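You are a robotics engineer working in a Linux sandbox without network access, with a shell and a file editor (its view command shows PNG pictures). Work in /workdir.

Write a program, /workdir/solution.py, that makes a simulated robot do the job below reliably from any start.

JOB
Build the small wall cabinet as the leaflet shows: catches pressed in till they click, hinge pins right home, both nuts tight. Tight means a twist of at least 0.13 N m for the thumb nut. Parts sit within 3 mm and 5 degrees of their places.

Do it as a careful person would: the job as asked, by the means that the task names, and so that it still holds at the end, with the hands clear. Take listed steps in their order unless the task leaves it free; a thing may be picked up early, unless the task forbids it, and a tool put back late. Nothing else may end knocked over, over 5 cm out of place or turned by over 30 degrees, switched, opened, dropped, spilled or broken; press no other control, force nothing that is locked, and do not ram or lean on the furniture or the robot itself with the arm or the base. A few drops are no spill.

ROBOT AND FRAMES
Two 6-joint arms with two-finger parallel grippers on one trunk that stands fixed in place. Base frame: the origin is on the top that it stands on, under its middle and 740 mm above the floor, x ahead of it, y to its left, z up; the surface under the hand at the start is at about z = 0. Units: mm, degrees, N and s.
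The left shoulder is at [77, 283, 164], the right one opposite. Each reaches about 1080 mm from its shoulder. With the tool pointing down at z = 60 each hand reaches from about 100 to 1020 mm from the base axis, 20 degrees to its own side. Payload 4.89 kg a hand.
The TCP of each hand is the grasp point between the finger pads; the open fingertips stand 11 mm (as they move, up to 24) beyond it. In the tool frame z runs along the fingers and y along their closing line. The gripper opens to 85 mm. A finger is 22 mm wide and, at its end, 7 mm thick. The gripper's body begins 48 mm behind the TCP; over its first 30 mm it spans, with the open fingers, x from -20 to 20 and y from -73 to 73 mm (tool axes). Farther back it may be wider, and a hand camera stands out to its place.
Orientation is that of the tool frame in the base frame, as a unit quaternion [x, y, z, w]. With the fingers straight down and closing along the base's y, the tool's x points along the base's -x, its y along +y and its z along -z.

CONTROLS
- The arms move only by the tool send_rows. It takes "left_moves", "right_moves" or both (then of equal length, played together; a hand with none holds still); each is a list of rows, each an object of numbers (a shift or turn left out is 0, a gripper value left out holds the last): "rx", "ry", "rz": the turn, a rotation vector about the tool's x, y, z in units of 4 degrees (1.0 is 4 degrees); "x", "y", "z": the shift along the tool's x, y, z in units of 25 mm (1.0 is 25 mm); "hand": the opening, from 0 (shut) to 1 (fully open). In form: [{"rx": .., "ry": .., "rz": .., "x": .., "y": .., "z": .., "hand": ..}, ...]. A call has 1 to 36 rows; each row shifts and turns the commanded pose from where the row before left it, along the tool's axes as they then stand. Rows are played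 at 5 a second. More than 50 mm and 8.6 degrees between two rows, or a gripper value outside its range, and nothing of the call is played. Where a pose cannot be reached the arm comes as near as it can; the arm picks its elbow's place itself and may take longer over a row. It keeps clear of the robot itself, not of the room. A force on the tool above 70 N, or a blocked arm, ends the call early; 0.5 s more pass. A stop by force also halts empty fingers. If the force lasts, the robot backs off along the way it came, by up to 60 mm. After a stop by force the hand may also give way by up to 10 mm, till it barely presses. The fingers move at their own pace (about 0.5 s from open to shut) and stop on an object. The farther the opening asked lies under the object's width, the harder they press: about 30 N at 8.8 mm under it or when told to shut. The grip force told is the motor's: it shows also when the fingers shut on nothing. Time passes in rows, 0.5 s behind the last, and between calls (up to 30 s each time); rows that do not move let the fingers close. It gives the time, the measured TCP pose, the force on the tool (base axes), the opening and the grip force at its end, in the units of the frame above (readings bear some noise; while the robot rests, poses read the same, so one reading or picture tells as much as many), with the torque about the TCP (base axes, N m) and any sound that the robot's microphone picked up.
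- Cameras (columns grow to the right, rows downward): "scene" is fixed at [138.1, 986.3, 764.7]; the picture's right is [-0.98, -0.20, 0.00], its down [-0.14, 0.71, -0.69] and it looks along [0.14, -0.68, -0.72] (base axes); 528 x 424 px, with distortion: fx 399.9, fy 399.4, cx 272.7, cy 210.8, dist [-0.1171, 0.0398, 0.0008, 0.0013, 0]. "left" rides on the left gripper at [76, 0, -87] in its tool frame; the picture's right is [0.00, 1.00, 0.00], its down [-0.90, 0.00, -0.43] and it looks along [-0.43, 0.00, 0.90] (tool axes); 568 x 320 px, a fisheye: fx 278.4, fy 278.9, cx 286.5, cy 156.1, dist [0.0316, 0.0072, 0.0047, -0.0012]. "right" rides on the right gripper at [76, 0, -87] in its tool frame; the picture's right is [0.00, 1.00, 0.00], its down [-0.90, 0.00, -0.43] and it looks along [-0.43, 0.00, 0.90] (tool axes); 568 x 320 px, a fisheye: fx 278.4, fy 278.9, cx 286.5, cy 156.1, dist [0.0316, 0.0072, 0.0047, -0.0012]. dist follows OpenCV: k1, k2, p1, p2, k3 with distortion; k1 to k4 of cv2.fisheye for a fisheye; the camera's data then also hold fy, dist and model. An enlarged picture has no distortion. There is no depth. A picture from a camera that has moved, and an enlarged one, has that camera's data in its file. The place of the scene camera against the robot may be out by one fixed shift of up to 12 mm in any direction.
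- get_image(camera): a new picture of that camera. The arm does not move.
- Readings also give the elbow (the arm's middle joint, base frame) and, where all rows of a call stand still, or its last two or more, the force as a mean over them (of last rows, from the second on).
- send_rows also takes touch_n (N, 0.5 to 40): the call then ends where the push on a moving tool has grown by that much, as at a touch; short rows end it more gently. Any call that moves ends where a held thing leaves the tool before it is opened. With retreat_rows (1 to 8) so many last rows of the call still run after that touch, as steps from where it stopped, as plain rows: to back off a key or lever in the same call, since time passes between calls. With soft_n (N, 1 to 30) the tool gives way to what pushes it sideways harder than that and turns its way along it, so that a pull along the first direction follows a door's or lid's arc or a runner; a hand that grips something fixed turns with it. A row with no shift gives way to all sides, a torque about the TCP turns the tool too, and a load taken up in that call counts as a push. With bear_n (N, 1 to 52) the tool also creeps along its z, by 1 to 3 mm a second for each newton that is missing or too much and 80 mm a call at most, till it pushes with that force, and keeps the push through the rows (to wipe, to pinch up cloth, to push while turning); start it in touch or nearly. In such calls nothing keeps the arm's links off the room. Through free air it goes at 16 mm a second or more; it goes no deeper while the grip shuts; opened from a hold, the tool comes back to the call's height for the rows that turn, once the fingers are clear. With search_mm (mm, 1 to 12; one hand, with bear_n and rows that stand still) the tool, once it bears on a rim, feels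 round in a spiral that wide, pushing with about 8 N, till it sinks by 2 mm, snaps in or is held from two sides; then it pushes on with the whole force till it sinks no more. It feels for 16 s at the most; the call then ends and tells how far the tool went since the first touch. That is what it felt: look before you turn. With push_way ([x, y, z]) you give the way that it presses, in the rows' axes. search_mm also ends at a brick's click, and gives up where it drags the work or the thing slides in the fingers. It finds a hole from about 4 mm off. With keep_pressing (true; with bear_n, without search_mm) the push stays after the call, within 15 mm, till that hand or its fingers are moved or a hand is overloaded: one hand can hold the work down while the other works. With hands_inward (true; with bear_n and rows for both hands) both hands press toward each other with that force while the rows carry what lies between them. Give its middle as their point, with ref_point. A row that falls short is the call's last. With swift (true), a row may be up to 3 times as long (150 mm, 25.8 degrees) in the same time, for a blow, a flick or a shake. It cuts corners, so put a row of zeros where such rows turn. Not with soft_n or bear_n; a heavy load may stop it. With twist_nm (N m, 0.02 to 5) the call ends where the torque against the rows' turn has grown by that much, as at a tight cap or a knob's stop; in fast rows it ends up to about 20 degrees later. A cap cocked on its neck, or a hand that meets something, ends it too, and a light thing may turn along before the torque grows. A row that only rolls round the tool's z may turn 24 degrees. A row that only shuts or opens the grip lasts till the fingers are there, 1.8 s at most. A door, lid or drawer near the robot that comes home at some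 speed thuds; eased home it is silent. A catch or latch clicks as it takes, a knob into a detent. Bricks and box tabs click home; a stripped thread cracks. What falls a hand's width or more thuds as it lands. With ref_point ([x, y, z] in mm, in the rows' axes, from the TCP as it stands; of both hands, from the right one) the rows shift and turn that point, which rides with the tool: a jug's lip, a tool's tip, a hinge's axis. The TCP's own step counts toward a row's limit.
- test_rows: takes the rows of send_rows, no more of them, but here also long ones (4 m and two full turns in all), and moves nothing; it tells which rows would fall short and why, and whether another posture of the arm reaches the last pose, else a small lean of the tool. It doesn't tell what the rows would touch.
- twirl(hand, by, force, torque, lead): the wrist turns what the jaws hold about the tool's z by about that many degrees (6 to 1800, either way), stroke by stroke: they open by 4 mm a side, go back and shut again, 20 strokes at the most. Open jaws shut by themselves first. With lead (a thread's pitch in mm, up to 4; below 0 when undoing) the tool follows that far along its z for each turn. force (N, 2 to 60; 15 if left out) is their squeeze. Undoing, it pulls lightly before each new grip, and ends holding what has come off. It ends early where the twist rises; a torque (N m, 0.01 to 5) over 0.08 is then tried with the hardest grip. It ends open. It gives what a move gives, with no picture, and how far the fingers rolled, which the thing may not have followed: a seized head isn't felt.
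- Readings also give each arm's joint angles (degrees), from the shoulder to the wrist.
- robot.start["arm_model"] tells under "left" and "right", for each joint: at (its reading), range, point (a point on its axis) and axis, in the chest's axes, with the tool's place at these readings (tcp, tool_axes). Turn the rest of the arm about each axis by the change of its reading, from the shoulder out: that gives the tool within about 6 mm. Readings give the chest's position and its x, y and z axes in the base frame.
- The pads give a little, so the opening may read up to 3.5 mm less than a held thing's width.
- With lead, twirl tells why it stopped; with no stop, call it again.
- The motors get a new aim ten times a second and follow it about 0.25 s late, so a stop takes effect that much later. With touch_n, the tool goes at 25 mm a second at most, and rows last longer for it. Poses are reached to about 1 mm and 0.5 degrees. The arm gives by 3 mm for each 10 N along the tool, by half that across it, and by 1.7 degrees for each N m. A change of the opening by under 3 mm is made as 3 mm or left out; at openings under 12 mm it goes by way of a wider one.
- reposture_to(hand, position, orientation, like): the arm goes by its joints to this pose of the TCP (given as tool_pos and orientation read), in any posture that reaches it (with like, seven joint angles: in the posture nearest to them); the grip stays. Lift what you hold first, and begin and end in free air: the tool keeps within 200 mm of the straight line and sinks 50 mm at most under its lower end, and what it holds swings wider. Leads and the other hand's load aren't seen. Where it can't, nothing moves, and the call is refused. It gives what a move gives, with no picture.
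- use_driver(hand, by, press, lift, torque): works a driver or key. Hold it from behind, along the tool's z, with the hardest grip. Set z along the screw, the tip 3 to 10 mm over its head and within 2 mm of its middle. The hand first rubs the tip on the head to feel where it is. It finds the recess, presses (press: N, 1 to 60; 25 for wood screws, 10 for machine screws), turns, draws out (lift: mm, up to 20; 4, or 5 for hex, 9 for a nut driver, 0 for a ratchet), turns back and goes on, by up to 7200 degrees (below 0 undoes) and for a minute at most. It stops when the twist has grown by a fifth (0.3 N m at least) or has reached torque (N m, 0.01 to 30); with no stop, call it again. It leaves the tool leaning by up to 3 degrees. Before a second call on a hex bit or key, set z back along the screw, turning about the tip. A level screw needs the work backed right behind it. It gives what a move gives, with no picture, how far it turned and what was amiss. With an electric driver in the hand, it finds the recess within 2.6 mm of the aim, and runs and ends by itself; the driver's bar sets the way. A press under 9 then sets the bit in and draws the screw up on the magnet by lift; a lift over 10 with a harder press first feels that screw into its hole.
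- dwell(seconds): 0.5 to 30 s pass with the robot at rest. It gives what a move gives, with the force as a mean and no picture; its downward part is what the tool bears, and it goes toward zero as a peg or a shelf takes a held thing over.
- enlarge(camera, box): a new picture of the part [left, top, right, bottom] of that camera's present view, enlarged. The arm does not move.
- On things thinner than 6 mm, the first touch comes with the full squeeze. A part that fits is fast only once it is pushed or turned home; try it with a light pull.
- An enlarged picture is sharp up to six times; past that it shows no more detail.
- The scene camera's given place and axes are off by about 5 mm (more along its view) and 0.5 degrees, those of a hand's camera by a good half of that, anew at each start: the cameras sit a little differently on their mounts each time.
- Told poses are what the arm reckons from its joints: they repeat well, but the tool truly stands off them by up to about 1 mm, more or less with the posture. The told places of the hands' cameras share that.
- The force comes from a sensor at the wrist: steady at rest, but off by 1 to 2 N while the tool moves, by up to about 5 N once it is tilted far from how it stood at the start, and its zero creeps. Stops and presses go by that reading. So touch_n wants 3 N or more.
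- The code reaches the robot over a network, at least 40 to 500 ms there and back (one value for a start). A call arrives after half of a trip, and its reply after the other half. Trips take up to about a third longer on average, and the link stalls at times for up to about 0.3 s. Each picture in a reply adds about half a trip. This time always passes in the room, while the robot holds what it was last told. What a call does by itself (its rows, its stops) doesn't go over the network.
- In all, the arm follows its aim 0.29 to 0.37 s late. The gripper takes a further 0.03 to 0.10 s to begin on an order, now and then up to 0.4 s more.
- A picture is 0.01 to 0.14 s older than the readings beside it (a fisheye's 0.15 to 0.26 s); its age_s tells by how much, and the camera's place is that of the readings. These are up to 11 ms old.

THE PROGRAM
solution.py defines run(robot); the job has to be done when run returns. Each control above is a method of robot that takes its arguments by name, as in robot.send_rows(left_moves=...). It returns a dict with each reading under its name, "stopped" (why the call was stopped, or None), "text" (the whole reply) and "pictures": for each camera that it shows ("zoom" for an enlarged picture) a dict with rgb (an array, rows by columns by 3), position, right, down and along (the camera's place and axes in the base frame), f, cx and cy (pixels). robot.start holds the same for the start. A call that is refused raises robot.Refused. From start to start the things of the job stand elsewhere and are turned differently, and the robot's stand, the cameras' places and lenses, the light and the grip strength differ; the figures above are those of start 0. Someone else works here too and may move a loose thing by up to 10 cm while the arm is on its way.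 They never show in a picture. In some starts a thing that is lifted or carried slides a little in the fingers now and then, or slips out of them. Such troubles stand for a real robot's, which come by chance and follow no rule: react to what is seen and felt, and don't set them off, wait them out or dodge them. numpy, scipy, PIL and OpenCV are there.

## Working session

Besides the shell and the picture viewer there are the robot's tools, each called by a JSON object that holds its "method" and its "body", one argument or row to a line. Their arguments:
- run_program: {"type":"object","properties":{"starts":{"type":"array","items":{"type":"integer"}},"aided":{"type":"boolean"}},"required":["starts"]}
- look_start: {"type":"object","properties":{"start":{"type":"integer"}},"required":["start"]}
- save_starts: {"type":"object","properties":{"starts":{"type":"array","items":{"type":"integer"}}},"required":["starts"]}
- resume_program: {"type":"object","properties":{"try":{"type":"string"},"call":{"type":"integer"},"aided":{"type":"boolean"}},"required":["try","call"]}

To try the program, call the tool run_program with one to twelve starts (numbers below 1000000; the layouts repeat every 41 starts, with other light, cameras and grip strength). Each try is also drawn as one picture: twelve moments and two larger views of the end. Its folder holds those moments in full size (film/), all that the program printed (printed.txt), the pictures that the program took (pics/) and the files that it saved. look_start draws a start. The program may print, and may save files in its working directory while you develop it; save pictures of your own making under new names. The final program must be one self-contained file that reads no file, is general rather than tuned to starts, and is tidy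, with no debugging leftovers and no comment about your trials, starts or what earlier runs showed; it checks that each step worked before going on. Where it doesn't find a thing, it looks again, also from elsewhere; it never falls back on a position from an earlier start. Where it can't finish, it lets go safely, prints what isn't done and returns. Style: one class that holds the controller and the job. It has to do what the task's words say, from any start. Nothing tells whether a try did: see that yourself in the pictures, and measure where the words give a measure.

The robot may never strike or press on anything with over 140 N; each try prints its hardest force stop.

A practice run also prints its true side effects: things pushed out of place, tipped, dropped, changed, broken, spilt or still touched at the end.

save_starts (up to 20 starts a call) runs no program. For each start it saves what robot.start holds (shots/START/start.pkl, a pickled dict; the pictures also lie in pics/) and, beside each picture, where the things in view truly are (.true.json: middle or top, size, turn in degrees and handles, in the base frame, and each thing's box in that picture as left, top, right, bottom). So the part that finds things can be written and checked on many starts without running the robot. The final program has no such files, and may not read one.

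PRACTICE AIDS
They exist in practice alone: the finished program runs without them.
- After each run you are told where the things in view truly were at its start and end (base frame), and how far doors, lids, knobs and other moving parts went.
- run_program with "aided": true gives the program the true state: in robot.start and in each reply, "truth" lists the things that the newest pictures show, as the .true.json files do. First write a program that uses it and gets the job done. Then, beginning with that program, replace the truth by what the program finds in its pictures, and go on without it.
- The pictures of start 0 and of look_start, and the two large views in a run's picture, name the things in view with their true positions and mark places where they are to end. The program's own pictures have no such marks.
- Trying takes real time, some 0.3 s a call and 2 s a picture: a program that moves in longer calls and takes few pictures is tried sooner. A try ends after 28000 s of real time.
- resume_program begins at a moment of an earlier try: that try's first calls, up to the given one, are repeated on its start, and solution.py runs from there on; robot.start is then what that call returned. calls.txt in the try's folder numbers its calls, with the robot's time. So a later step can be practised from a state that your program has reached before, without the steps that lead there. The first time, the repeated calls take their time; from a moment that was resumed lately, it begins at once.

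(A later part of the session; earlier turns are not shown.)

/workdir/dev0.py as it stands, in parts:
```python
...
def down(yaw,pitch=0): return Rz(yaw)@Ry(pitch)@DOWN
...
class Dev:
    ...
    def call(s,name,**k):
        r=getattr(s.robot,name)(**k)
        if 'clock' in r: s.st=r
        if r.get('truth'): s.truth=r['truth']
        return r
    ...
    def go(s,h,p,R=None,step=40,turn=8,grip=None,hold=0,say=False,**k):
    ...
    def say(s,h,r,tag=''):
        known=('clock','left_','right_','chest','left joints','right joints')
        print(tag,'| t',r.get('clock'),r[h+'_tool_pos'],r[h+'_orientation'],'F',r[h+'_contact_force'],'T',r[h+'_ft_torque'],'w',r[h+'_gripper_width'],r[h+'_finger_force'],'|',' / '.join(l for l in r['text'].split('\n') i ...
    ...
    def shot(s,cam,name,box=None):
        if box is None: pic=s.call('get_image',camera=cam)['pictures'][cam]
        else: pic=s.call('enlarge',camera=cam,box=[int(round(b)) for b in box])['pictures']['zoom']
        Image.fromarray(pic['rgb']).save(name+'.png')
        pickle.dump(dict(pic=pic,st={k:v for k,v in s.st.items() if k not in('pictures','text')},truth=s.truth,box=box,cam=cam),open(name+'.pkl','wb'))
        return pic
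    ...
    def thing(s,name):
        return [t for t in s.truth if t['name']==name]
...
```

View /workdir/view/a.png

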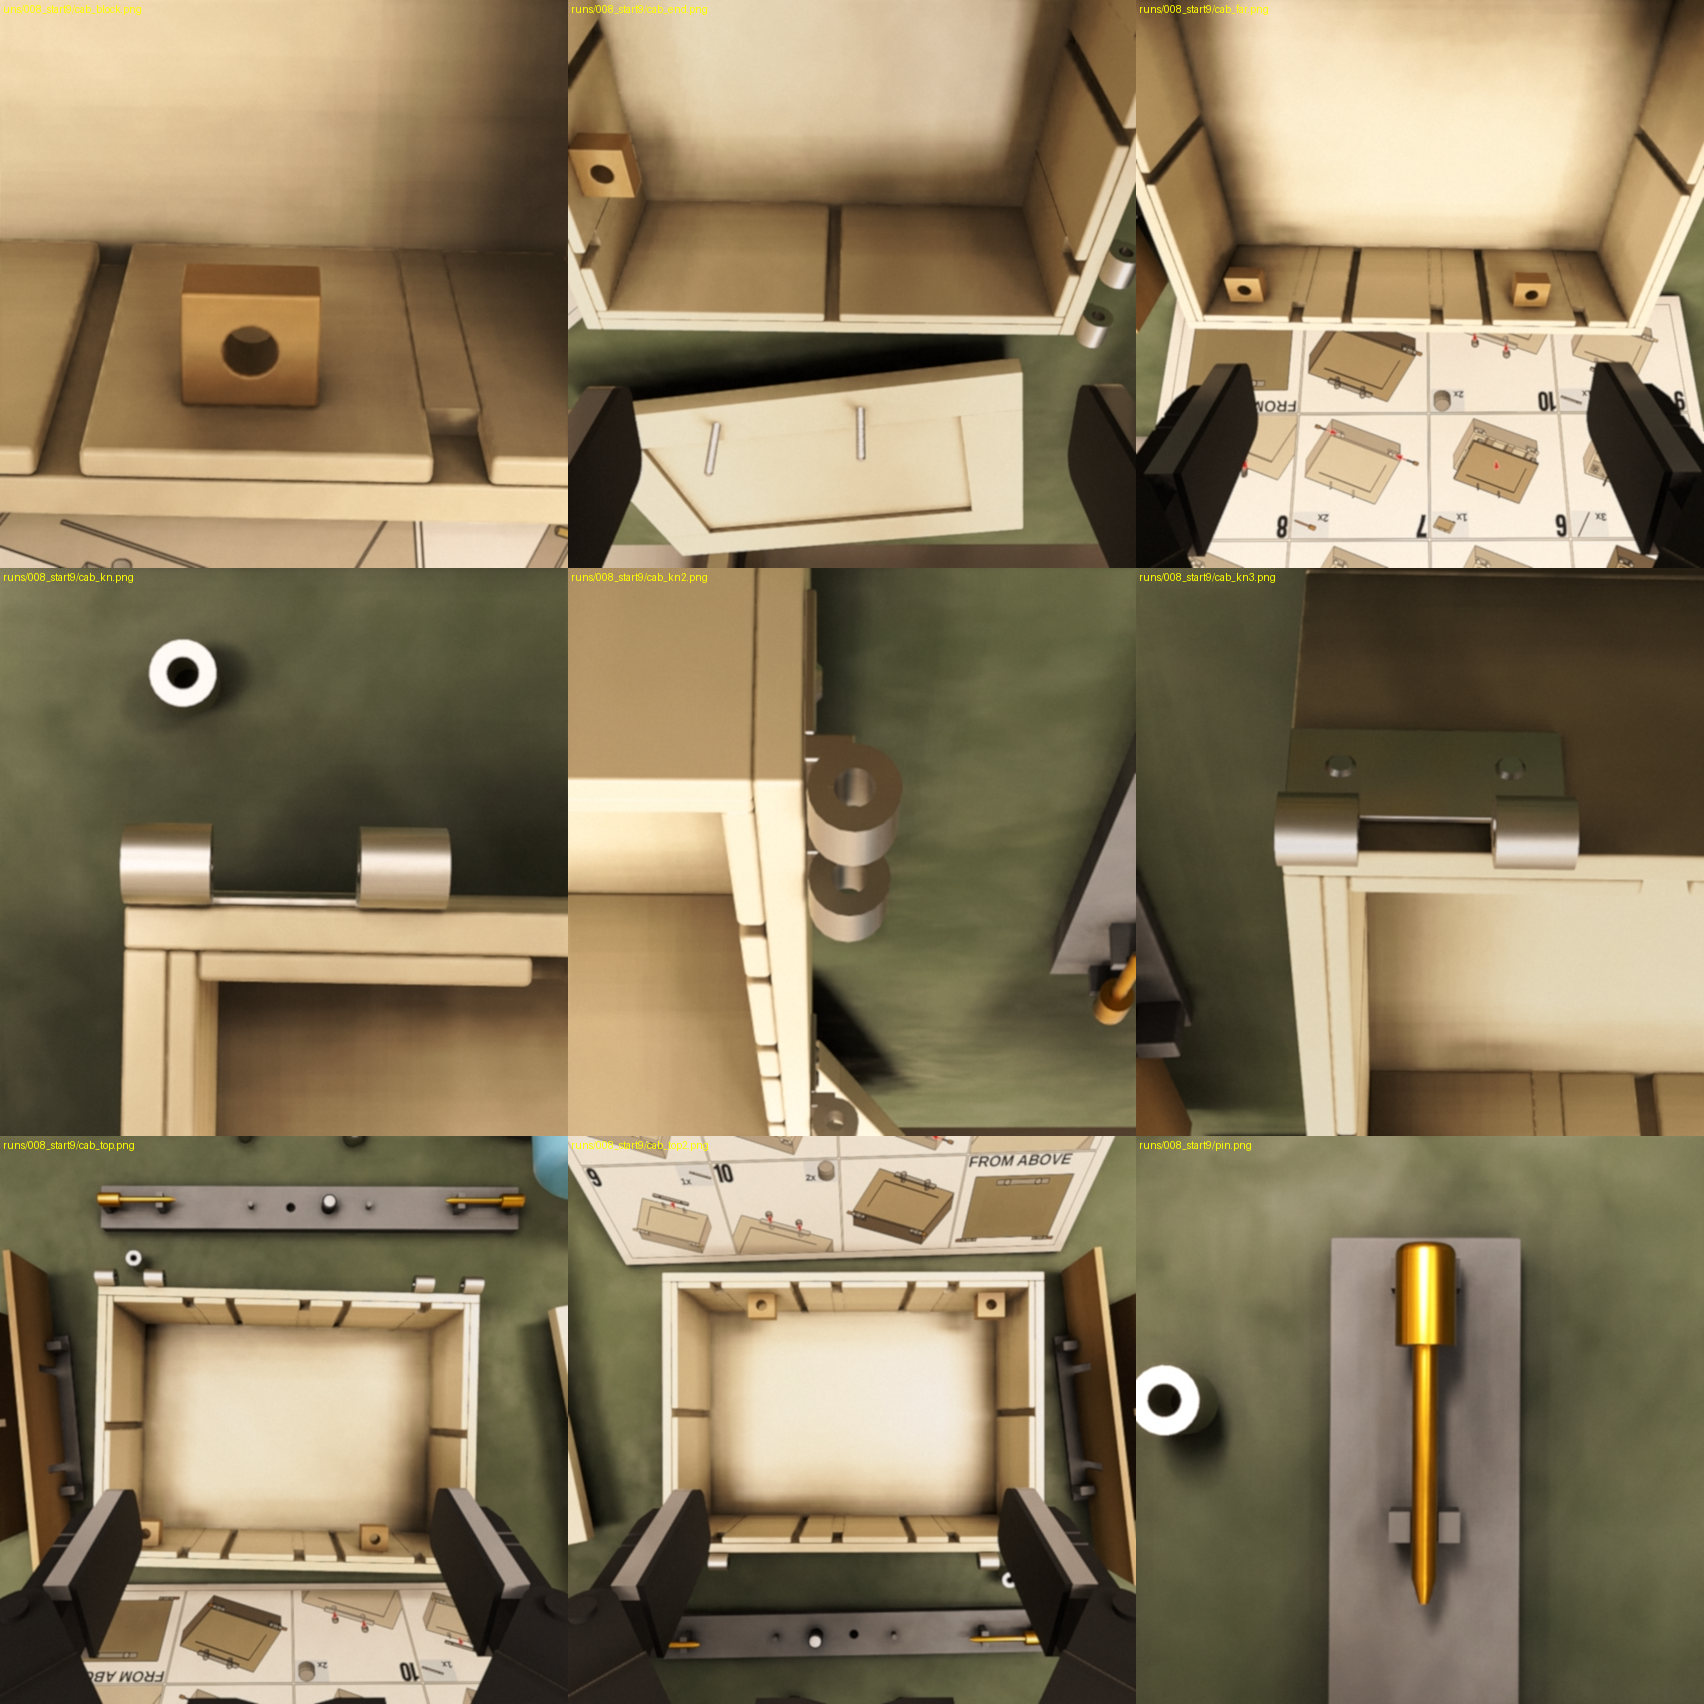

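View /workdir/view/b.png

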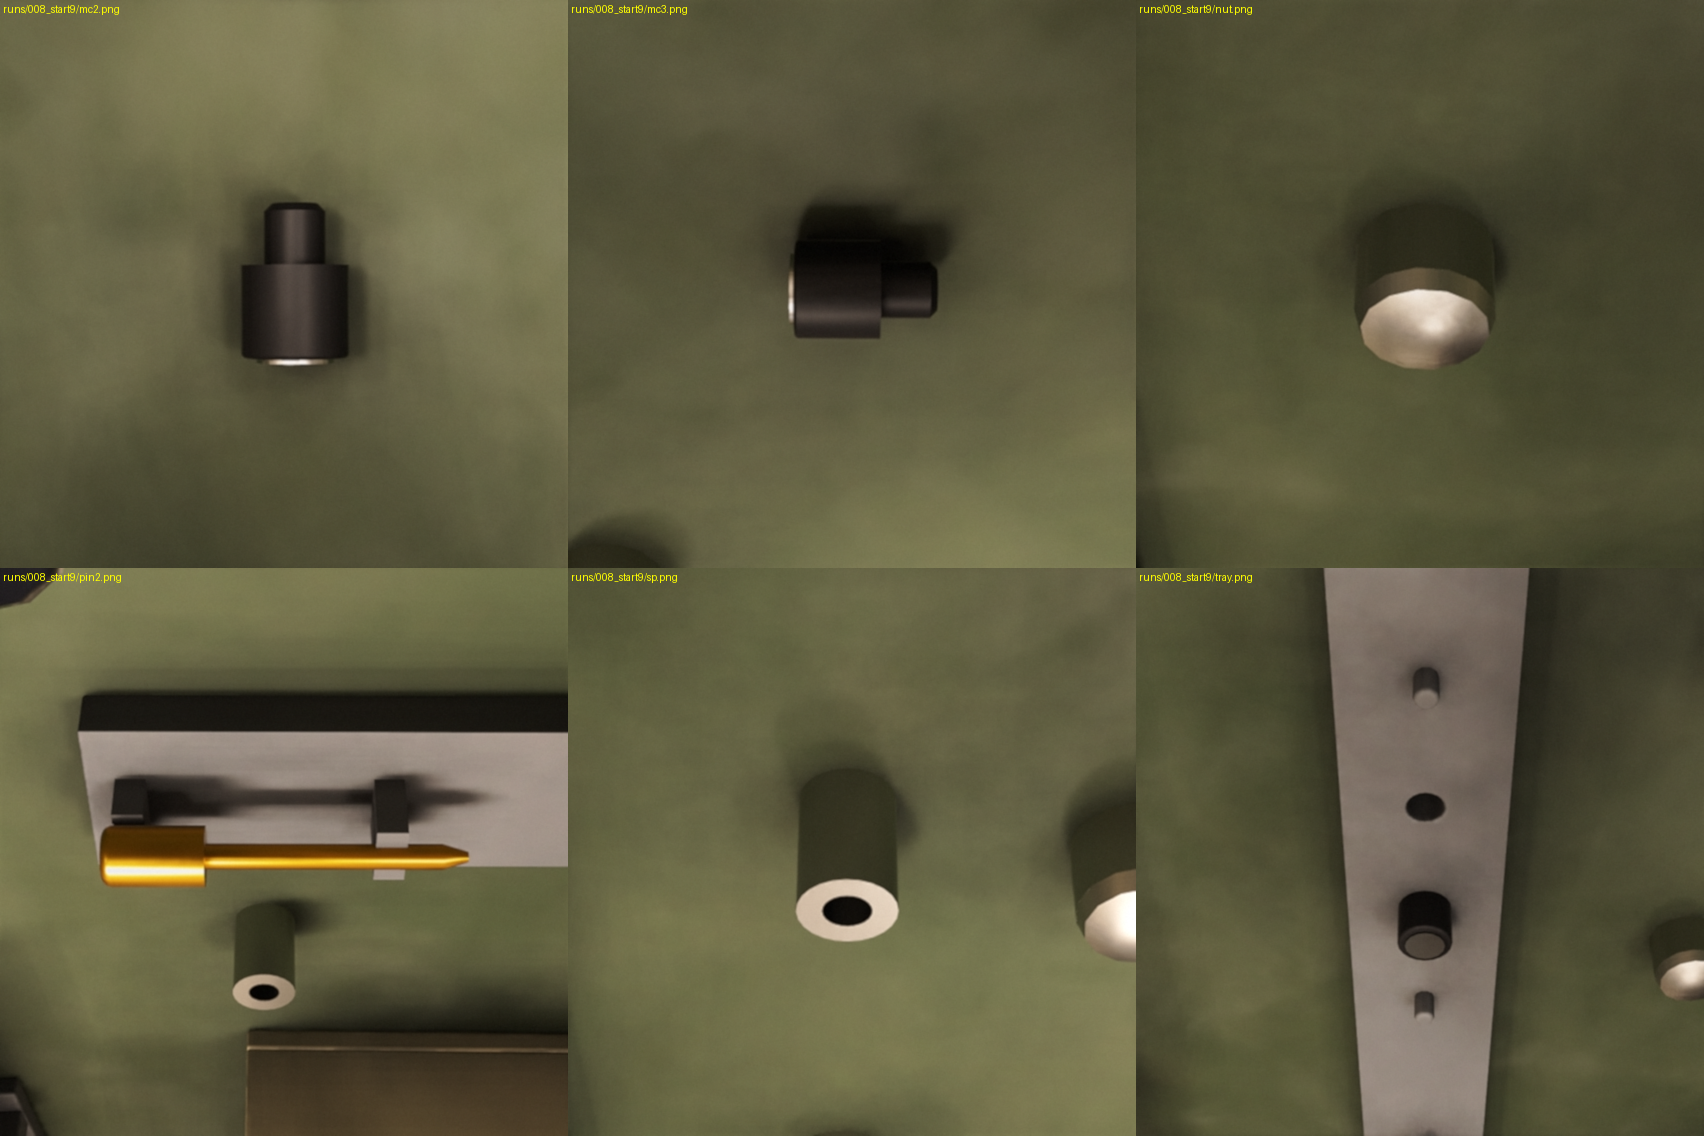

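```bash
cd /workdir; cat > tools.py <<'E'
import numpy as np, pickle, cv2
from scipy.spatial.transform import Rotation as Rot
from PIL import Image, ImageDraw
np.set_printoptions(precision=2, suppress=True, linewidth=160)
def Rz(d): return Rot.from_euler('z',d,degrees=True).as_matrix()
def load(f): return pickle.load(open(f+'.pkl','rb'))
def axes(pic): return np.array([pic['right'],pic['down'],pic['along']],float)
def proj(pic,P):
    c=(np.asarray(P,float)-pic['position'])@axes(pic).T
    return np.stack([pic['cx']+pic['f']*c[...,0]/c[...,2],pic['cy']+pic['f']*c[...,1]/c[...,2]],-1)
def ray(pic,uv):
    return np.array([(uv[0]-pic['cx'])/pic['f'],(uv[1]-pic['cy'])/pic['f'],1])@axes(pic)
def onz(pic,uv,z):
    d=ray(pic,uv); return pic['position']+d*(z-pic['position'][2])/d[2]
def tri(obs):
    A=np.zeros((3,3));b=np.zeros(3)
    for pic,uv in obs:
        d=ray(pic,uv);d/=np.linalg.norm(d);M=np.eye(3)-np.outer(d,d);A+=M;b+=M@pic['position']
    return np.linalg.solve(A,b)
def rect(pic,o,ex,ey,xr,yr,s=4,grid=10):
    X,Y=np.meshgrid(np.arange(xr[0],xr[1],1/s),np.arange(yr[1],yr[0],-1/s))
    uv=proj(pic,np.array(o)+X[...,None]*np.array(ex)+Y[...,None]*np.array(ey)).astype('f4')
    im=Image.fromarray(cv2.remap(pic['rgb'],uv[...,0],uv[...,1],cv2.INTER_CUBIC)); d=ImageDraw.Draw(im)
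    if grid:
      for x in range(int(np.ceil(xr[0]/grid))*grid,int(xr[1]),grid):
        for y in range(int(np.ceil(yr[0]/grid))*grid,int(yr[1]),grid):
            u,v=(x-xr[0])*s,(yr[1]-y)*s; d.line([u-2,v,u+2,v],fill=(255,0,0)); d.line([u,v-2,u,v+2],fill=(255,0,0))
        if (x//grid)%2==0 or s*grid>30:d.text(((x-xr[0])*s-8,0),str(x),fill=(0,255,255))
      for y in range(int(np.ceil(yr[0]/grid))*grid,int(yr[1]),grid): d.text((0,(yr[1]-y)*s-5),str(y),fill=(0,255,255))
    return im
def stack(ims,out,horiz=False):
    if horiz:
        M=Image.new('RGB',(sum(i.width for i in ims),max(i.height for i in ims)));x=0
        for i in ims:M.paste(i,(x,0));x+=i.width
    else:
        M=Image.new('RGB',(max(i.width for i in ims),sum(i.height for i in ims)));y=0
        for i in ims:M.paste(i,(0,y));y+=i.height
    M.save(out)
E
cat > t.py <<'E'
from tools import *
for n in ['006_start9/cabz','008_start9/cab_top','008_start9/cab_top2','008_start9/pin','008_start9/mc2','006_start9/leafz00']:
    d=load('runs/'+n); print(n,d['box'],{k:v for k,v in d['pic'].items() if k!='rgb'},d['pic']['rgb'].shape)
    st=d['st'];h=d['cam'];R=Rot.from_quat(st[h+'_orientation']).as_matrix(); print('   ',R.T@(d['pic']['position']-st[h+'_tool_pos']),(axes(d['pic'])@R).round(4).tolist())
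R=Rz(-91); o=np.array([409,181,92])+R@[0,8,0]
a=rect(load('runs/008_start9/cab_top2')['pic'],o,R[:,0],R[:,1],(-165,165),(-135,120),4)
a.save('view/a.png')
E
python3 t.py
```

```text
006_start9/cabz [96.66666666666666, 49.33333333333333, 475.33333333333337, 262.6666666666667] {'position': array([409.1, 180.4, 377.5]), 'right': array([0., 1., 0.]), 'down': array([ 1., -0., -0.]), 'along': array([-0.,  0., -1.]), 'f': 340.9, 'cx': 284.8, 'cy': 284.0, 'age_s': 0.233} (568, 568, 3)
    [ 77.14  -0.3  -87.35] [[-0.002, 1.0, -0.0007], [-0.9016, -0.0022, -0.4325], [-0.4325, -0.0003, 0.9016]]
008_start9/cab_top [128.22222222222223, 67.11111111111111, 443.77777777777777, 244.88888888888889] {'position': array([409.2, 182. , 422.1]), 'right': array([0., 1., 0.]), 'down': array([ 1., -0.,  0.]), 'along': array([ 0.,  0., -1.]), 'f': 435.8, 'cx': 284.9, 'cy': 284.0, 'age_s': 0.205} (568, 568, 3)
    [ 75.83   0.81 -86.79] [[-0.002, 1.0, -0.0008], [-0.9016, -0.0022, -0.4325], [-0.4325, -0.0001, 0.9016]]
008_start9/cab_top2 [128.22222222222223, 67.11111111111111, 443.77777777777777, 244.88888888888889] {'position': array([410.8, 181.6, 421.6]), 'right': array([-0.03, -1.  , -0.  ]), 'down': array([-1.  ,  0.03,  0.  ]), 'along': array([-0.,  0., -1.]), 'f': 435.8, 'cx': 284.9, 'cy': 284.0, 'age_s': 0.225} (568, 568, 3)
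    [ 76.85  -0.64 -86.57] [[-0.001, 1.0, 0.001], [-0.9032, -0.0005, -0.4293], [-0.4292, -0.0013, 0.9032]]
008_start9/pin [215.0, 116.0, 357.0, 196.0] {'position': array([204.2,  44. , 233.5]), 'right': array([-1., -0., -0.]), 'down': array([-0.,  1., -0.]), 'along': array([ 0., -0., -1.]), 'f': 1085.0, 'cx': 285.8, 'cy': 284.3, 'age_s': 0.216} (568, 568, 3)
    [ 75.63  -0.81 -86.57] [[-0.0022, 1.0, 0.0009], [-0.9029, -0.0016, -0.4299], [-0.4299, -0.0018, 0.9029]]
008_start9/mc2 [238.66666666666666, 129.33333333333334, 333.3333333333333, 182.66666666666666] {'position': array([104.4,  71.1, 217.3]), 'right': array([-0.66,  0.75, -0.  ]), 'down': array([ 0.75,  0.66, -0.  ]), 'along': array([ 0., -0., -1.]), 'f': 1663.2, 'cx': 286.8, 'cy': 284.2, 'age_s': 0.201} (568, 568, 3)
    [ 75.11   0.24 -86.86] [[-0.0017, 0.9999, 0.0004], [-0.9023, -0.0013, -0.4311], [-0.431, -0.0011, 0.9023]]
006_start9/leafz00 [109.2, 62.0, 222.8, 126.0] {'position': array([373.6, 180.2, 336.9]), 'right': array([-0.,  1.,  0.]), 'down': array([0.59, 0.  , 0.81]), 'along': array([ 0.81,  0.  , -0.59]), 'f': 1082.2, 'cx': 819.4, 'cy': 560.2, 'age_s': 0.224} (568, 568, 3)
    [ 75.82  -0.39 -87.72] [[-0.0014, 1.0, 0.0008], [-0.9025, -0.0009, -0.4306], [-0.4306, -0.0013, 0.9025]]
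```

View /workdir/view/a.png

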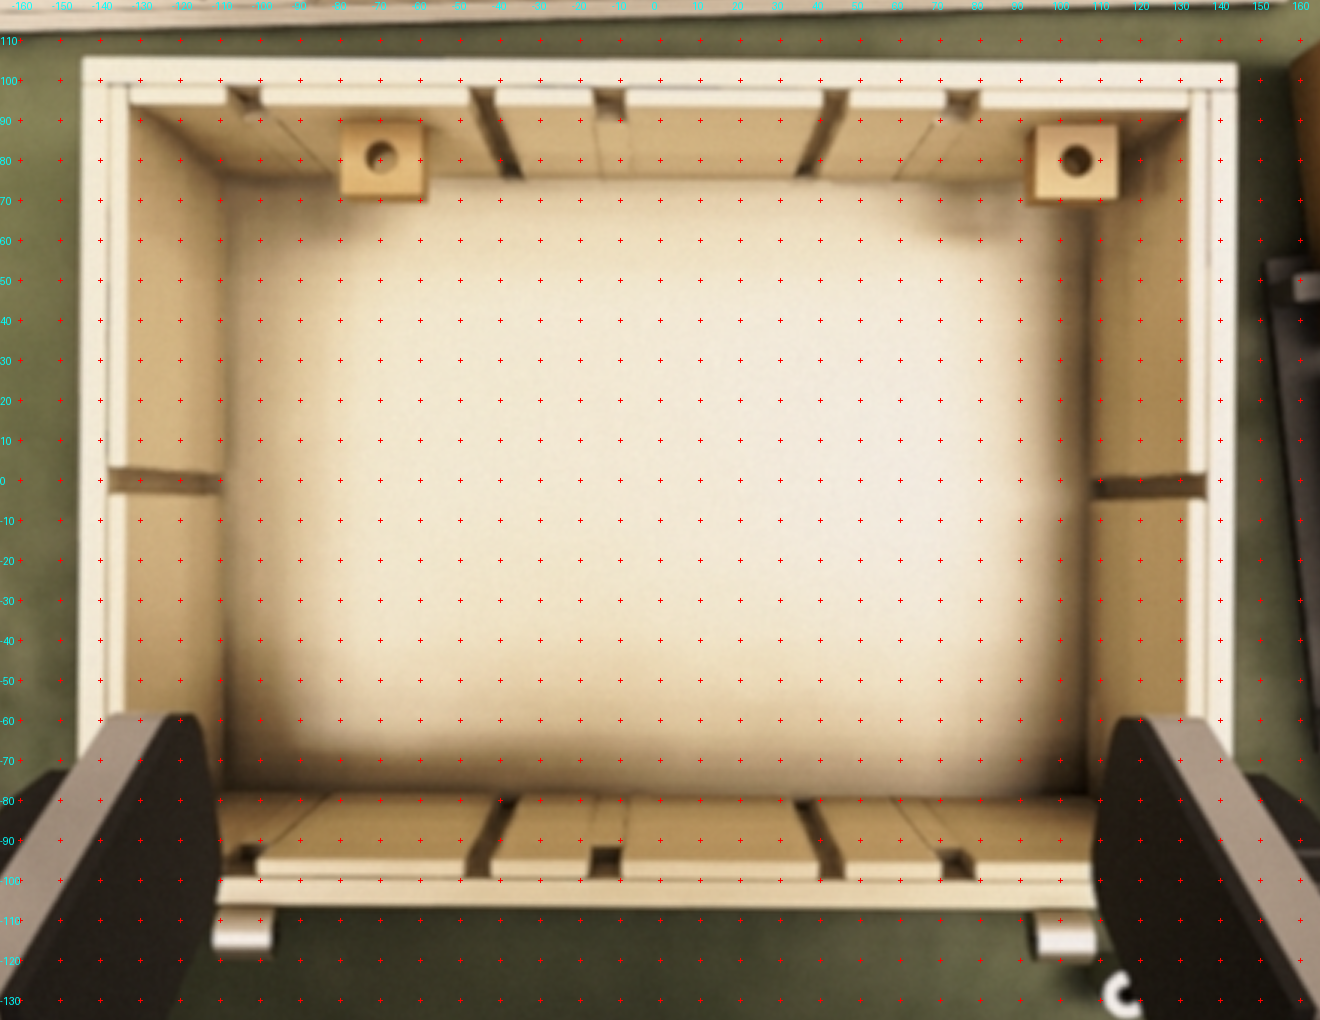

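```bash
cd /workdir; cat > exp.py <<'E'
def run(robot):
    t0=time.time()
    d=Dev(robot); L='left';R='right'
    cab=d.thing('small cabinet')[0]; c=np.array(cab['centre'])
    d.travel(L,[250,850,400],down(80))
    tgt=np.array([c[0],c[1],150.])
    d.travel(R,tgt,down(0),hold=0)
    def pr(tag):
        s=d.st; print(tag,s['clock'],np.array(s['right_tool_pos'])-tgt,s['right_orientation'],s['right_contact_force'],s['right_gripper_width'],s['right_finger_force'],s['stopped'])
    pr('arrive')
    for i in range(3): d.call('dwell',seconds=0.5); pr('dwell')
    for i in range(2): d.call('send_rows',right_moves=[{}]); pr('zero')
    for i in range(4): d.call('send_rows',right_moves=[dict(y=0.2/25),{}]); pr('y+0.2')
    for i in range(3): d.call('send_rows',right_moves=[dict(y=-0.2/25),{}]); pr('y-0.2')
    for i in range(2): d.call('send_rows',right_moves=[dict(rz=0.1/4),{}]); pr('rz.1')
    for w in(85,50,20,8,0):
        d.call('send_rows',right_moves=[dict(hand=w/85),{},{}]); pr('w%d'%w)
        d.shot(R,'fing%d'%w,[286-130,230-130,286+130,230+130] if w>30 else [286-50,215-50,286+50,215+50])
    d.go(R,[c[0],c[1],45]); pr('low')
    r=d.call('send_rows',right_moves=[dict(z=5/25)]*8,touch_n=5); d.say(R,r,'touch')
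    d.call('dwell',seconds=0.5); pr('dwell')
    for i in range(3):d.call('send_rows',right_moves=[dict(z=2/25),{}]); pr('z+2')
    for i in range(2): d.call('send_rows',right_moves=[{},{}]); pr('zero')
    d.call('dwell',seconds=1); pr('dwell')
    r=d.call('send_rows',right_moves=[{}]*8,bear_n=20); d.say(R,r,'bear')
    d.call('dwell',seconds=1); pr('dwell')
    d.call('send_rows',right_moves=[dict(z=-10/25),{}]); pr('z-10')
    d.call('dwell',seconds=1); pr('dwell')
    print('real',time.time()-t0)
E
cat dev0.py exp.py > solution.py
```

```text
(no output)
```

{"method": "run_program", "body": {
  "starts": [9,12,13,20],
  "aided": true
}}

```text
start 9: the program crashed; ended at 26 s after 20 calls; force stops 0; side effects: none; picture: runs/009_start9/film.png
truly, at the start (base frame, mm): small cabinet middle [409.0, 181.0, 46.0], turned -91.0 degrees; slotted shelf middle [410.0, -74.0, 42.0], turned 5.0 degrees; slotted shelf middle [413.0, -109.0, 42.0], turned 5.0 degrees; long divider middle [407.0, -39.0, 35.0], turned 5.0 degrees; guard rail middle [417.0, -144.0, 22.0], turned -85.0 degrees; guard rail middle [420.0, -179.0, 22.0], turned -85.0 degrees; guard rail middle [423.0, -214.0, 22.0], turned -85.0 degrees; small cabinet door middle [435.0, 562.0, 51.0], turned -170.0 degrees; hinge pin middle [206.0, 365.0, 24.0], turned 15.0 degrees; spacer middle [130.0, 142.0, 10.0], turned -134.0 degrees; hinge pin middle [204.0, 44.0, 24.0], turned 164.0 degrees; spacer middle [256.0, 39.0, 10.0], turned 155.0 degrees; pull bar middle [314.0, -342.0, 4.0], turned 19.0 degrees; magnet catch middle [205.0, 222.0, 12.0], turned -90.0 degrees; thumb nut middle [131.0, 247.0, 9.0], turned -122.0 degrees; magnet catch middle [103.0, 70.0, 7.0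], turned -138.0 degrees
truly, at the end (base frame, mm): small cabinet middle [409.0, 181.0, 46.0], turned -91.0 degrees; slotted shelf middle [410.0, -74.0, 42.0], turned 5.0 degrees; slotted shelf middle [413.0, -109.0, 42.0], turned 5.0 degrees; long divider middle [407.0, -39.0, 35.0], turned 5.0 degrees; guard rail middle [417.0, -144.0, 22.0], turned -85.0 degrees; guard rail middle [420.0, -179.0, 22.0], turned -85.0 degrees; guard rail middle [423.0, -214.0, 22.0], turned -85.0 degrees; small cabinet door middle [435.0, 562.0, 51.0], turned -170.0 degrees; hinge pin middle [206.0, 365.0, 24.0], turned 15.0 degrees; spacer middle [130.0, 142.0, 10.0], turned -134.0 degrees; hinge pin middle [204.0, 44.0, 24.0], turned 164.0 degrees; spacer middle [256.0, 39.0, 10.0], turned 155.0 degrees; pull bar middle [314.0, -342.0, 4.0], turned 19.0 degrees; magnet catch middle [205.0, 222.0, 12.0], turned -90.0 degrees; thumb nut middle [131.0, 247.0, 9.0], turned -122.0 degrees; magnet catch middle [103.0, 70.0, 7.0], turned -138.0 degrees
arrive 9.0 [-1.4 -0.1  0.3] [0.001, 1.0, -0.001, 0.0] [-0.4, -0.8, 0.7] 85.2 0.0 None
dwell 10.1 [-1.  -0.4  0.6] [0.001, 1.0, 0.0, -0.001] [-0.2, -0.9, 0.7] 85.2 0.0 None
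dwell 11.2 [-1.  -0.4  0.5] [0.001, 1.0, 0.0, -0.001] [-0.3, -0.8, 0.9] 85.2 0.1 None
dwell 12.2 [-1.  -0.4  0.5] [0.001, 1.0, 0.0, -0.001] [-0.2, -0.6, 0.8] 85.2 0.0 None
zero 13.2 [-1.  -0.4  0.5] [0.001, 1.0, 0.0, -0.001] [0.2, -0.6, 1.0] 85.2 0.1 None
zero 14.1 [-1.  -0.4  0.5] [0.001, 1.0, 0.0, -0.001] [0.0, -0.5, 0.9] 85.2 0.0 None
y+0.2 15.2 [-1.  -0.4  0.5] [0.001, 1.0, 0.0, -0.001] [0.0, -0.5, 0.8] 85.2 0.0 None
y+0.2 16.3 [-1.  -0.4  0.5] [0.001, 1.0, 0.0, -0.001] [-0.1, -0.8, 0.7] 85.2 0.0 None
y+0.2 17.4 [-0.3  0.6  0.5] [0.001, 1.0, 0.0, -0.001] [-0.3, -0.4, 1.0] 85.2 0.0 None
y+0.2 18.5 [-0.2  0.6  0.6] [0.001, 1.0, 0.0, -0.001] [-0.4, -0.4, 0.5] 85.2 0.1 None
y-0.2 19.6 [-0.2  0.6  0.6] [0.001, 1.0, 0.0, -0.001] [-0.1, -0.5, 1.1] 85.2 0.0 None
y-0.2 20.8 [-0.2  0.6  0.5] [0.001, 1.0, 0.0, -0.001] [-0.4, -0.7, 0.9] 85.2 0.1 None
y-0.2 21.9 [-0.2  0.6  0.6] [0.001, 1.0, 0.0, -0.001] [-0.3, 0.0, 1.3] 85.2 0.0 None
rz.1 23.0 [-0.2  0.6  0.6] [0.001, 1.0, 0.0, -0.001] [-0.1, -0.9, 0.9] 85.2 0.0 None
rz.1 24.1 [-0.2  0.6  0.6] [0.001, 1.0, 0.0, -0.001] [-0.1, -0.4, 0.6] 85.2 0.1 None
w85 25.4 [-0.2  0.6  0.6] [0.001, 1.0, 0.0, -0.001] [-0.2, -0.5, 1.2] 85.2 0.1 None
Traceback (most recent call last):
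  File "solution.py", line 131, in run
    d.shot(R,'fing%d'%w,[286-130,230-130,286+130,230+130] if w>30 else [286-50,215-50,286+50,215+50])
    ~~~~~~^^^^^^^^^^^^^^^^^^^^^^^^^^^^^^^^^^^^^^^^^^^^^^^^^^^^^^^^^^^^^^^^^^^^^^^^^^^^^^^^^^^^^^^^^^^
  File "solution.py", line 52, in shot
    else: pic=s.call('enlarge',camera=cam,box=[int(round(b)) for b in box])['pictures']['zoom']
              ~~~~~~^^^^^^^^^^^^^^^^^^^^^^^^^^^^^^^^^^^^^^^^^^^^^^^^^^^^^^^
  File "solution.py", line 15, in call
    r=getattr(s.robot,name)(**k)
Refused: 360 is not a number from 0 to 320

start 12: the program crashed; ended at 29 s after 20 calls; force stops 0; side effects: none; picture: runs/009_start12/film.png
truly, at the start (base frame, mm): small cabinet middle [408.0, 117.0, 46.0], turned -88.0 degrees; slotted shelf middle [345.0, -192.0, 42.0], turned 20.0 degrees; slotted shelf middle [358.0, -225.0, 42.0], turned 20.0 degrees; long divider middle [333.0, -160.0, 35.0], turned 20.0 degrees; guard rail middle [370.0, -258.0, 22.0], turned -70.0 degrees; guard rail middle [382.0, -291.0, 22.0], turned -70.0 degrees; guard rail middle [394.0, -324.0, 22.0], turned -70.0 degrees; small cabinet door middle [447.0, 510.0, 51.0], turned -160.0 degrees; hinge pin middle [231.0, 285.0, 24.0], turned 17.0 degrees; spacer middle [358.0, 303.0, 10.0], turned 82.0 degrees; hinge pin middle [244.0, -36.0, 24.0], turned 167.0 degrees; spacer middle [168.0, 144.0, 10.0], turned 2.0 degrees; pull bar middle [406.0, -356.0, 22.0], turned 20.0 degrees; magnet catch middle [237.0, 143.0, 12.0], turned -88.0 degrees; thumb nut middle [108.0, 239.0, 9.0], turned 78.0 degrees; magnet catch middle [150.0, 202.0, 7.0], turned 47.0 degrees
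truly, at the end (base frame, mm): small cabinet middle [408.0, 117.0, 46.0], turned -88.0 degrees; slotted shelf middle [345.0, -192.0, 42.0], turned 20.0 degrees; slotted shelf middle [358.0, -225.0, 42.0], turned 20.0 degrees; long divider middle [333.0, -160.0, 35.0], turned 20.0 degrees; guard rail middle [370.0, -258.0, 22.0], turned -70.0 degrees; guard rail middle [382.0, -291.0, 22.0], turned -70.0 degrees; guard rail middle [394.0, -324.0, 22.0], turned -70.0 degrees; small cabinet door middle [447.0, 510.0, 51.0], turned -160.0 degrees; hinge pin middle [231.0, 285.0, 24.0], turned 17.0 degrees; spacer middle [358.0, 303.0, 10.0], turned 82.0 degrees; hinge pin middle [244.0, -36.0, 24.0], turned 167.0 degrees; spacer middle [168.0, 144.0, 10.0], turned 2.0 degrees; pull bar middle [406.0, -356.0, 22.0], turned 20.0 degrees; magnet catch middle [237.0, 143.0, 12.0], turned -88.0 degrees; thumb nut middle [108.0, 239.0, 9.0], turned 78.0 degrees; magnet catch middle [150.0, 202.0, 7.0], turned 47.0 degrees
arrive 9.1 [-0.3  0.3  0.5] [0.0, 1.0, -0.001, 0.0] [0.1, 0.2, -0.4] 85.3 0.0 None
dwell 10.4 [ 0.1 -0.1  0.4] [0.0, 1.0, 0.0, 0.0] [0.3, -0.2, 0.1] 85.3 0.0 None
dwell 11.6 [ 0.1 -0.1  0.4] [0.0, 1.0, 0.0, 0.0] [0.3, -0.3, 0.0] 85.3 0.0 None
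dwell 12.9 [ 0.1 -0.1  0.4] [0.0, 1.0, 0.0, 0.0] [0.4, -0.7, 0.1] 85.3 0.0 None
zero 14.0 [ 0.1 -0.1  0.4] [0.0, 1.0, 0.0, 0.0] [0.3, -0.4, 0.1] 85.3 0.1 None
zero 15.1 [ 0.1 -0.1  0.4] [0.0, 1.0, 0.0, 0.0] [0.6, -0.4, -0.1] 85.3 0.0 None
y+0.2 16.5 [ 0.1 -0.1  0.4] [0.0, 1.0, 0.0, 0.0] [0.1, -0.4, 0.2] 85.3 0.0 None
y+0.2 17.8 [ 0.1 -0.1  0.4] [0.0, 1.0, 0.0, 0.0] [0.4, -0.4, 0.0] 85.3 0.0 None
y+0.2 19.1 [0.2 0.9 0.2] [0.0, 1.0, 0.0, 0.0] [0.2, -0.3, 0.2] 85.3 0.1 None
y+0.2 20.4 [0.2 0.8 0.2] [0.0, 1.0, 0.0, 0.0] [0.3, -0.4, 0.2] 85.3 0.0 None
y-0.2 21.8 [0.2 0.9 0.2] [0.0, 1.0, 0.0, 0.0] [0.0, -0.5, 0.5] 85.3 0.1 None
y-0.2 23.1 [0.2 0.8 0.2] [0.0, 1.0, 0.0, 0.0] [0.3, -0.3, -0.1] 85.3 0.1 None
y-0.2 24.4 [-0.1 -0.1  0.1] [0.0, 1.0, 0.0, 0.0] [0.3, -0.7, 0.2] 85.3 0.1 None
rz.1 25.7 [-0.1 -0.1  0.1] [0.0, 1.0, 0.0, 0.0] [0.1, -0.2, 0.1] 85.3 0.1 None
rz.1 27.0 [-0.1 -0.1  0.1] [0.0, 1.0, 0.0, 0.0] [0.2, -0.5, 0.0] 85.3 0.2 None
w85 28.6 [-0.1 -0.1  0.1] [0.0, 1.0, 0.0, 0.0] [-0.1, -0.5, 0.2] 85.3 0.0 None
Traceback (most recent call last):
  File "solution.py", line 131, in run
    d.shot(R,'fing%d'%w,[286-130,230-130,286+130,230+130] if w>30 else [286-50,215-50,286+50,215+50])
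    ~~~~~~^^^^^^^^^^^^^^^^^^^^^^^^^^^^^^^^^^^^^^^^^^^^^^^^^^^^^^^^^^^^^^^^^^^^^^^^^^^^^^^^^^^^^^^^^^^
  File "solution.py", line 52, in shot
    else: pic=s.call('enlarge',camera=cam,box=[int(round(b)) for b in box])['pictures']['zoom']
              ~~~~~~^^^^^^^^^^^^^^^^^^^^^^^^^^^^^^^^^^^^^^^^^^^^^^^^^^^^^^^
  File "solution.py", line 15, in call
    r=getattr(s.robot,name)(**k)
Refused: 360 is not a number from 0 to 320

start 13: the program crashed; ended at 33 s after 20 calls; force stops 0; side effects: none; picture: runs/009_start13/film.png
truly, at the start (base frame, mm): small cabinet middle [424.0, 134.0, 46.0], turned -78.0 degrees; slotted shelf middle [418.0, -130.0, 42.0], turned 6.0 degrees; slotted shelf middle [422.0, -165.0, 42.0], turned 6.0 degrees; long divider middle [415.0, -95.0, 35.0], turned 6.0 degrees; guard rail middle [426.0, -200.0, 22.0], turned -84.0 degrees; guard rail middle [430.0, -235.0, 22.0], turned -84.0 degrees; guard rail middle [434.0, -269.0, 22.0], turned -84.0 degrees; small cabinet door middle [344.0, 537.0, 51.0], turned -166.0 degrees; hinge pin middle [227.0, 330.0, 24.0], turned 16.0 degrees; spacer middle [176.0, 82.0, 10.0], turned -30.0 degrees; hinge pin middle [228.0, 9.0, 24.0], turned 165.0 degrees; spacer middle [71.0, 123.0, 10.0], turned 151.0 degrees; pull bar middle [356.0, -355.0, 4.0], turned 0.0 degrees; magnet catch middle [107.0, 196.0, 7.0], turned -68.0 degrees; thumb nut middle [172.0, 335.0, 9.0], turned -16.0 degrees; magnet catch middle [169.0, 211.0, 7.0], turned -29.0 degrees
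truly, at the end (base frame, mm): small cabinet middle [424.0, 134.0, 46.0], turned -78.0 degrees; slotted shelf middle [418.0, -130.0, 42.0], turned 6.0 degrees; slotted shelf middle [422.0, -165.0, 42.0], turned 6.0 degrees; long divider middle [415.0, -95.0, 35.0], turned 6.0 degrees; guard rail middle [426.0, -200.0, 22.0], turned -84.0 degrees; guard rail middle [430.0, -235.0, 22.0], turned -84.0 degrees; guard rail middle [434.0, -269.0, 22.0], turned -84.0 degrees; small cabinet door middle [344.0, 537.0, 51.0], turned -166.0 degrees; hinge pin middle [227.0, 330.0, 24.0], turned 16.0 degrees; spacer middle [176.0, 82.0, 10.0], turned -30.0 degrees; hinge pin middle [228.0, 9.0, 24.0], turned 165.0 degrees; spacer middle [71.0, 123.0, 10.0], turned 151.0 degrees; pull bar middle [356.0, -355.0, 4.0], turned 0.0 degrees; magnet catch middle [107.0, 196.0, 7.0], turned -68.0 degrees; thumb nut middle [172.0, 335.0, 9.0], turned -16.0 degrees; magnet catch middle [169.0, 211.0, 7.0], turned -29.0 degrees
arrive 10.8 [-0.1 -0.2 -0.3] [0.0, 1.0, -0.001, 0.001] [0.0, -0.6, -0.1] 85.1 0.0 None
dwell 12.2 [ 0.  -0.2 -0.4] [0.0, 1.0, 0.0, 0.0] [0.2, -0.9, 0.4] 85.1 0.1 None
dwell 13.6 [ 0.  -0.2 -0.4] [0.0, 1.0, 0.0, 0.0] [0.1, -0.7, 0.2] 85.1 0.0 None
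dwell 15.0 [ 0.  -0.2 -0.4] [0.0, 1.0, 0.0, 0.0] [0.4, -0.9, 0.1] 85.1 0.1 None
zero 16.3 [ 0.  -0.2 -0.4] [0.0, 1.0, 0.0, 0.0] [0.2, -0.6, 0.1] 85.1 0.0 None
zero 17.6 [ 0.  -0.2 -0.4] [0.0, 1.0, 0.0, 0.0] [0.3, -0.9, 0.4] 85.1 0.1 None
y+0.2 19.1 [ 0.  -0.2 -0.4] [0.0, 1.0, 0.0, 0.0] [0.5, -0.7, 0.3] 85.1 0.0 None
y+0.2 20.5 [ 0.  -0.2 -0.4] [0.0, 1.0, 0.0, 0.0] [0.3, -0.8, 0.3] 85.1 0.2 None
y+0.2 22.0 [ 0.2  0.6 -0.7] [0.0, 1.0, 0.0, 0.0] [-0.1, -0.5, 0.2] 85.1 0.1 None
y+0.2 23.5 [ 0.2  0.6 -0.6] [0.0, 1.0, 0.0, 0.0] [0.1, -0.5, 0.2] 85.1 0.0 None
y-0.2 24.9 [ 0.2  0.6 -0.6] [0.0, 1.0, 0.0, 0.0] [-0.1, -0.5, 0.2] 85.1 0.0 None
y-0.2 26.4 [ 0.2  0.6 -0.7] [0.0, 1.0, 0.0, 0.0] [0.1, -0.5, 0.5] 85.1 0.1 None
y-0.2 27.9 [ 0.2 -0.5 -0.5] [0.0, 1.0, 0.0, 0.0] [0.5, -0.4, 0.1] 85.1 0.1 None
rz.1 29.4 [ 0.2 -0.5 -0.6] [0.0, 1.0, 0.0, 0.0] [0.4, -0.5, -0.1] 85.1 0.1 None
rz.1 30.9 [ 0.2 -0.5 -0.6] [0.0, 1.0, 0.0, 0.0] [0.2, -0.5, 0.1] 85.1 0.0 None
w85 32.5 [ 0.2 -0.5 -0.6] [0.0, 1.0, 0.0, 0.0] [0.2, -0.5, 0.2] 85.1 0.0 None
Traceback (most recent call last):
  File "solution.py", line 131, in run
    d.shot(R,'fing%d'%w,[286-130,230-130,286+130,230+130] if w>30 else [286-50,215-50,286+50,215+50])
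    ~~~~~~^^^^^^^^^^^^^^^^^^^^^^^^^^^^^^^^^^^^^^^^^^^^^^^^^^^^^^^^^^^^^^^^^^^^^^^^^^^^^^^^^^^^^^^^^^^
  File "solution.py", line 52, in shot
    else: pic=s.call('enlarge',camera=cam,box=[int(round(b)) for b in box])['pictures']['zoom']
              ~~~~~~^^^^^^^^^^^^^^^^^^^^^^^^^^^^^^^^^^^^^^^^^^^^^^^^^^^^^^^
  File "solution.py", line 15, in call
    r=getattr(s.robot,name)(**k)
Refused: 360 is not a number from 0 to 320

start 20: the program crashed; ended at 26 s after 20 calls; force stops 0; side effects: none; picture: runs/009_start20/film.png
truly, at the start (base frame, mm): small cabinet middle [413.0, 197.0, 46.0], turned -74.0 degrees; slotted shelf middle [444.0, -131.0, 42.0], turned 9.0 degrees; slotted shelf middle [449.0, -165.0, 42.0], turned 9.0 degrees; long divider middle [438.0, -96.0, 35.0], turned 9.0 degrees; guard rail middle [455.0, -200.0, 22.0], turned -81.0 degrees; guard rail middle [460.0, -235.0, 22.0], turned -81.0 degrees; guard rail middle [466.0, -269.0, 22.0], turned -81.0 degrees; small cabinet door middle [321.0, 521.0, 51.0], turned -175.0 degrees; hinge pin middle [215.0, 333.0, 24.0], turned 15.0 degrees; spacer middle [175.0, 268.0, 10.0], turned -157.0 degrees; hinge pin middle [215.0, 11.0, 24.0], turned 165.0 degrees; spacer middle [451.0, -42.0, 10.0], turned 171.0 degrees; pull bar middle [471.0, -304.0, 22.0], turned 9.0 degrees; magnet catch middle [215.0, 190.0, 12.0], turned -90.0 degrees; thumb nut middle [128.0, 233.0, 9.0], turned 90.0 degrees; magnet catch middle [131.0, 30.0, 7.0], turned 42.0 degrees
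truly, at the end (base frame, mm): small cabinet middle [413.0, 197.0, 46.0], turned -74.0 degrees; slotted shelf middle [444.0, -131.0, 42.0], turned 9.0 degrees; slotted shelf middle [449.0, -165.0, 42.0], turned 9.0 degrees; long divider middle [438.0, -96.0, 35.0], turned 9.0 degrees; guard rail middle [455.0, -200.0, 22.0], turned -81.0 degrees; guard rail middle [460.0, -235.0, 22.0], turned -81.0 degrees; guard rail middle [466.0, -269.0, 22.0], turned -81.0 degrees; small cabinet door middle [321.0, 521.0, 51.0], turned -175.0 degrees; hinge pin middle [215.0, 333.0, 24.0], turned 15.0 degrees; spacer middle [175.0, 268.0, 10.0], turned -157.0 degrees; hinge pin middle [215.0, 11.0, 24.0], turned 165.0 degrees; spacer middle [451.0, -42.0, 10.0], turned 171.0 degrees; pull bar middle [471.0, -304.0, 22.0], turned 9.0 degrees; magnet catch middle [215.0, 190.0, 12.0], turned -90.0 degrees; thumb nut middle [128.0, 233.0, 9.0], turned 90.0 degrees; magnet catch middle [131.0, 30.0, 7.0], turned 42.0 degrees
arrive 9.4 [ 0.  -0.3 -1.2] [0.0, 1.0, -0.001, 0.001] [0.7, 0.0, 0.4] 85.2 0.0 None
dwell 10.5 [ 0.2 -0.4 -0.9] [0.0, 1.0, 0.0, 0.0] [0.9, -0.1, 0.2] 85.2 0.0 None
dwell 11.6 [ 0.2 -0.4 -1. ] [0.0, 1.0, 0.0, 0.0] [0.9, -0.1, 0.3] 85.2 0.2 None
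dwell 12.7 [ 0.2 -0.4 -1. ] [0.0, 1.0, 0.0, 0.0] [0.9, -0.5, 0.1] 85.2 0.1 None
zero 13.6 [ 0.2 -0.4 -1. ] [0.0, 1.0, 0.0, 0.0] [0.6, -0.1, 0.4] 85.2 0.0 None
zero 14.5 [ 0.2 -0.4 -1. ] [0.0, 1.0, 0.0, 0.0] [0.8, -0.4, 0.4] 85.2 0.1 None
y+0.2 15.7 [-0.2  0.4 -1.1] [0.0, 1.0, 0.0, 0.0] [0.9, -0.6, 0.4] 85.2 0.1 None
y+0.2 16.8 [-0.1  0.4 -1. ] [0.0, 1.0, 0.0, 0.0] [0.8, -0.8, 0.7] 85.2 0.0 None
y+0.2 17.9 [-0.1  0.4 -1. ] [0.0, 1.0, 0.0, 0.0] [0.8, -0.9, 0.4] 85.2 0.1 None
y+0.2 19.1 [-0.1  0.4 -1. ] [0.0, 1.0, 0.0, 0.0] [1.0, -0.6, 0.8] 85.2 0.1 None
y-0.2 20.2 [-0.1  0.4 -1. ] [0.0, 1.0, 0.0, 0.0] [0.9, -0.5, 0.8] 85.2 0.0 None
y-0.2 21.3 [-0.1  0.4 -1. ] [0.0, 1.0, 0.0, 0.0] [0.9, -0.6, 0.6] 85.2 0.0 None
y-0.2 22.4 [-0.1  0.4 -1. ] [0.0, 1.0, 0.0, 0.0] [0.9, -0.5, 0.6] 85.2 0.0 None
rz.1 23.6 [-0.1  0.4 -1. ] [0.0, 1.0, 0.0, 0.0] [0.9, -0.7, 0.6] 85.2 0.0 None
rz.1 24.7 [-0.1  0.4 -1. ] [0.0, 1.0, 0.0, 0.0] [0.8, -0.8, 0.8] 85.2 0.0 None
w85 26.0 [-0.1  0.4 -1. ] [0.0, 1.0, 0.0, 0.0] [0.8, -0.8, 0.5] 85.2 0.0 None
Traceback (most recent call last):
  File "solution.py", line 131, in run
    d.shot(R,'fing%d'%w,[286-130,230-130,286+130,230+130] if w>30 else [286-50,215-50,286+50,215+50])
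    ~~~~~~^^^^^^^^^^^^^^^^^^^^^^^^^^^^^^^^^^^^^^^^^^^^^^^^^^^^^^^^^^^^^^^^^^^^^^^^^^^^^^^^^^^^^^^^^^^
  File "solution.py", line 52, in shot
    else: pic=s.call('enlarge',camera=cam,box=[int(round(b)) for b in box])['pictures']['zoom']
              ~~~~~~^^^^^^^^^^^^^^^^^^^^^^^^^^^^^^^^^^^^^^^^^^^^^^^^^^^^^^^
  File "solution.py", line 15, in call
    r=getattr(s.robot,name)(**k)
Refused: 360 is not a number from 0 to 320
```

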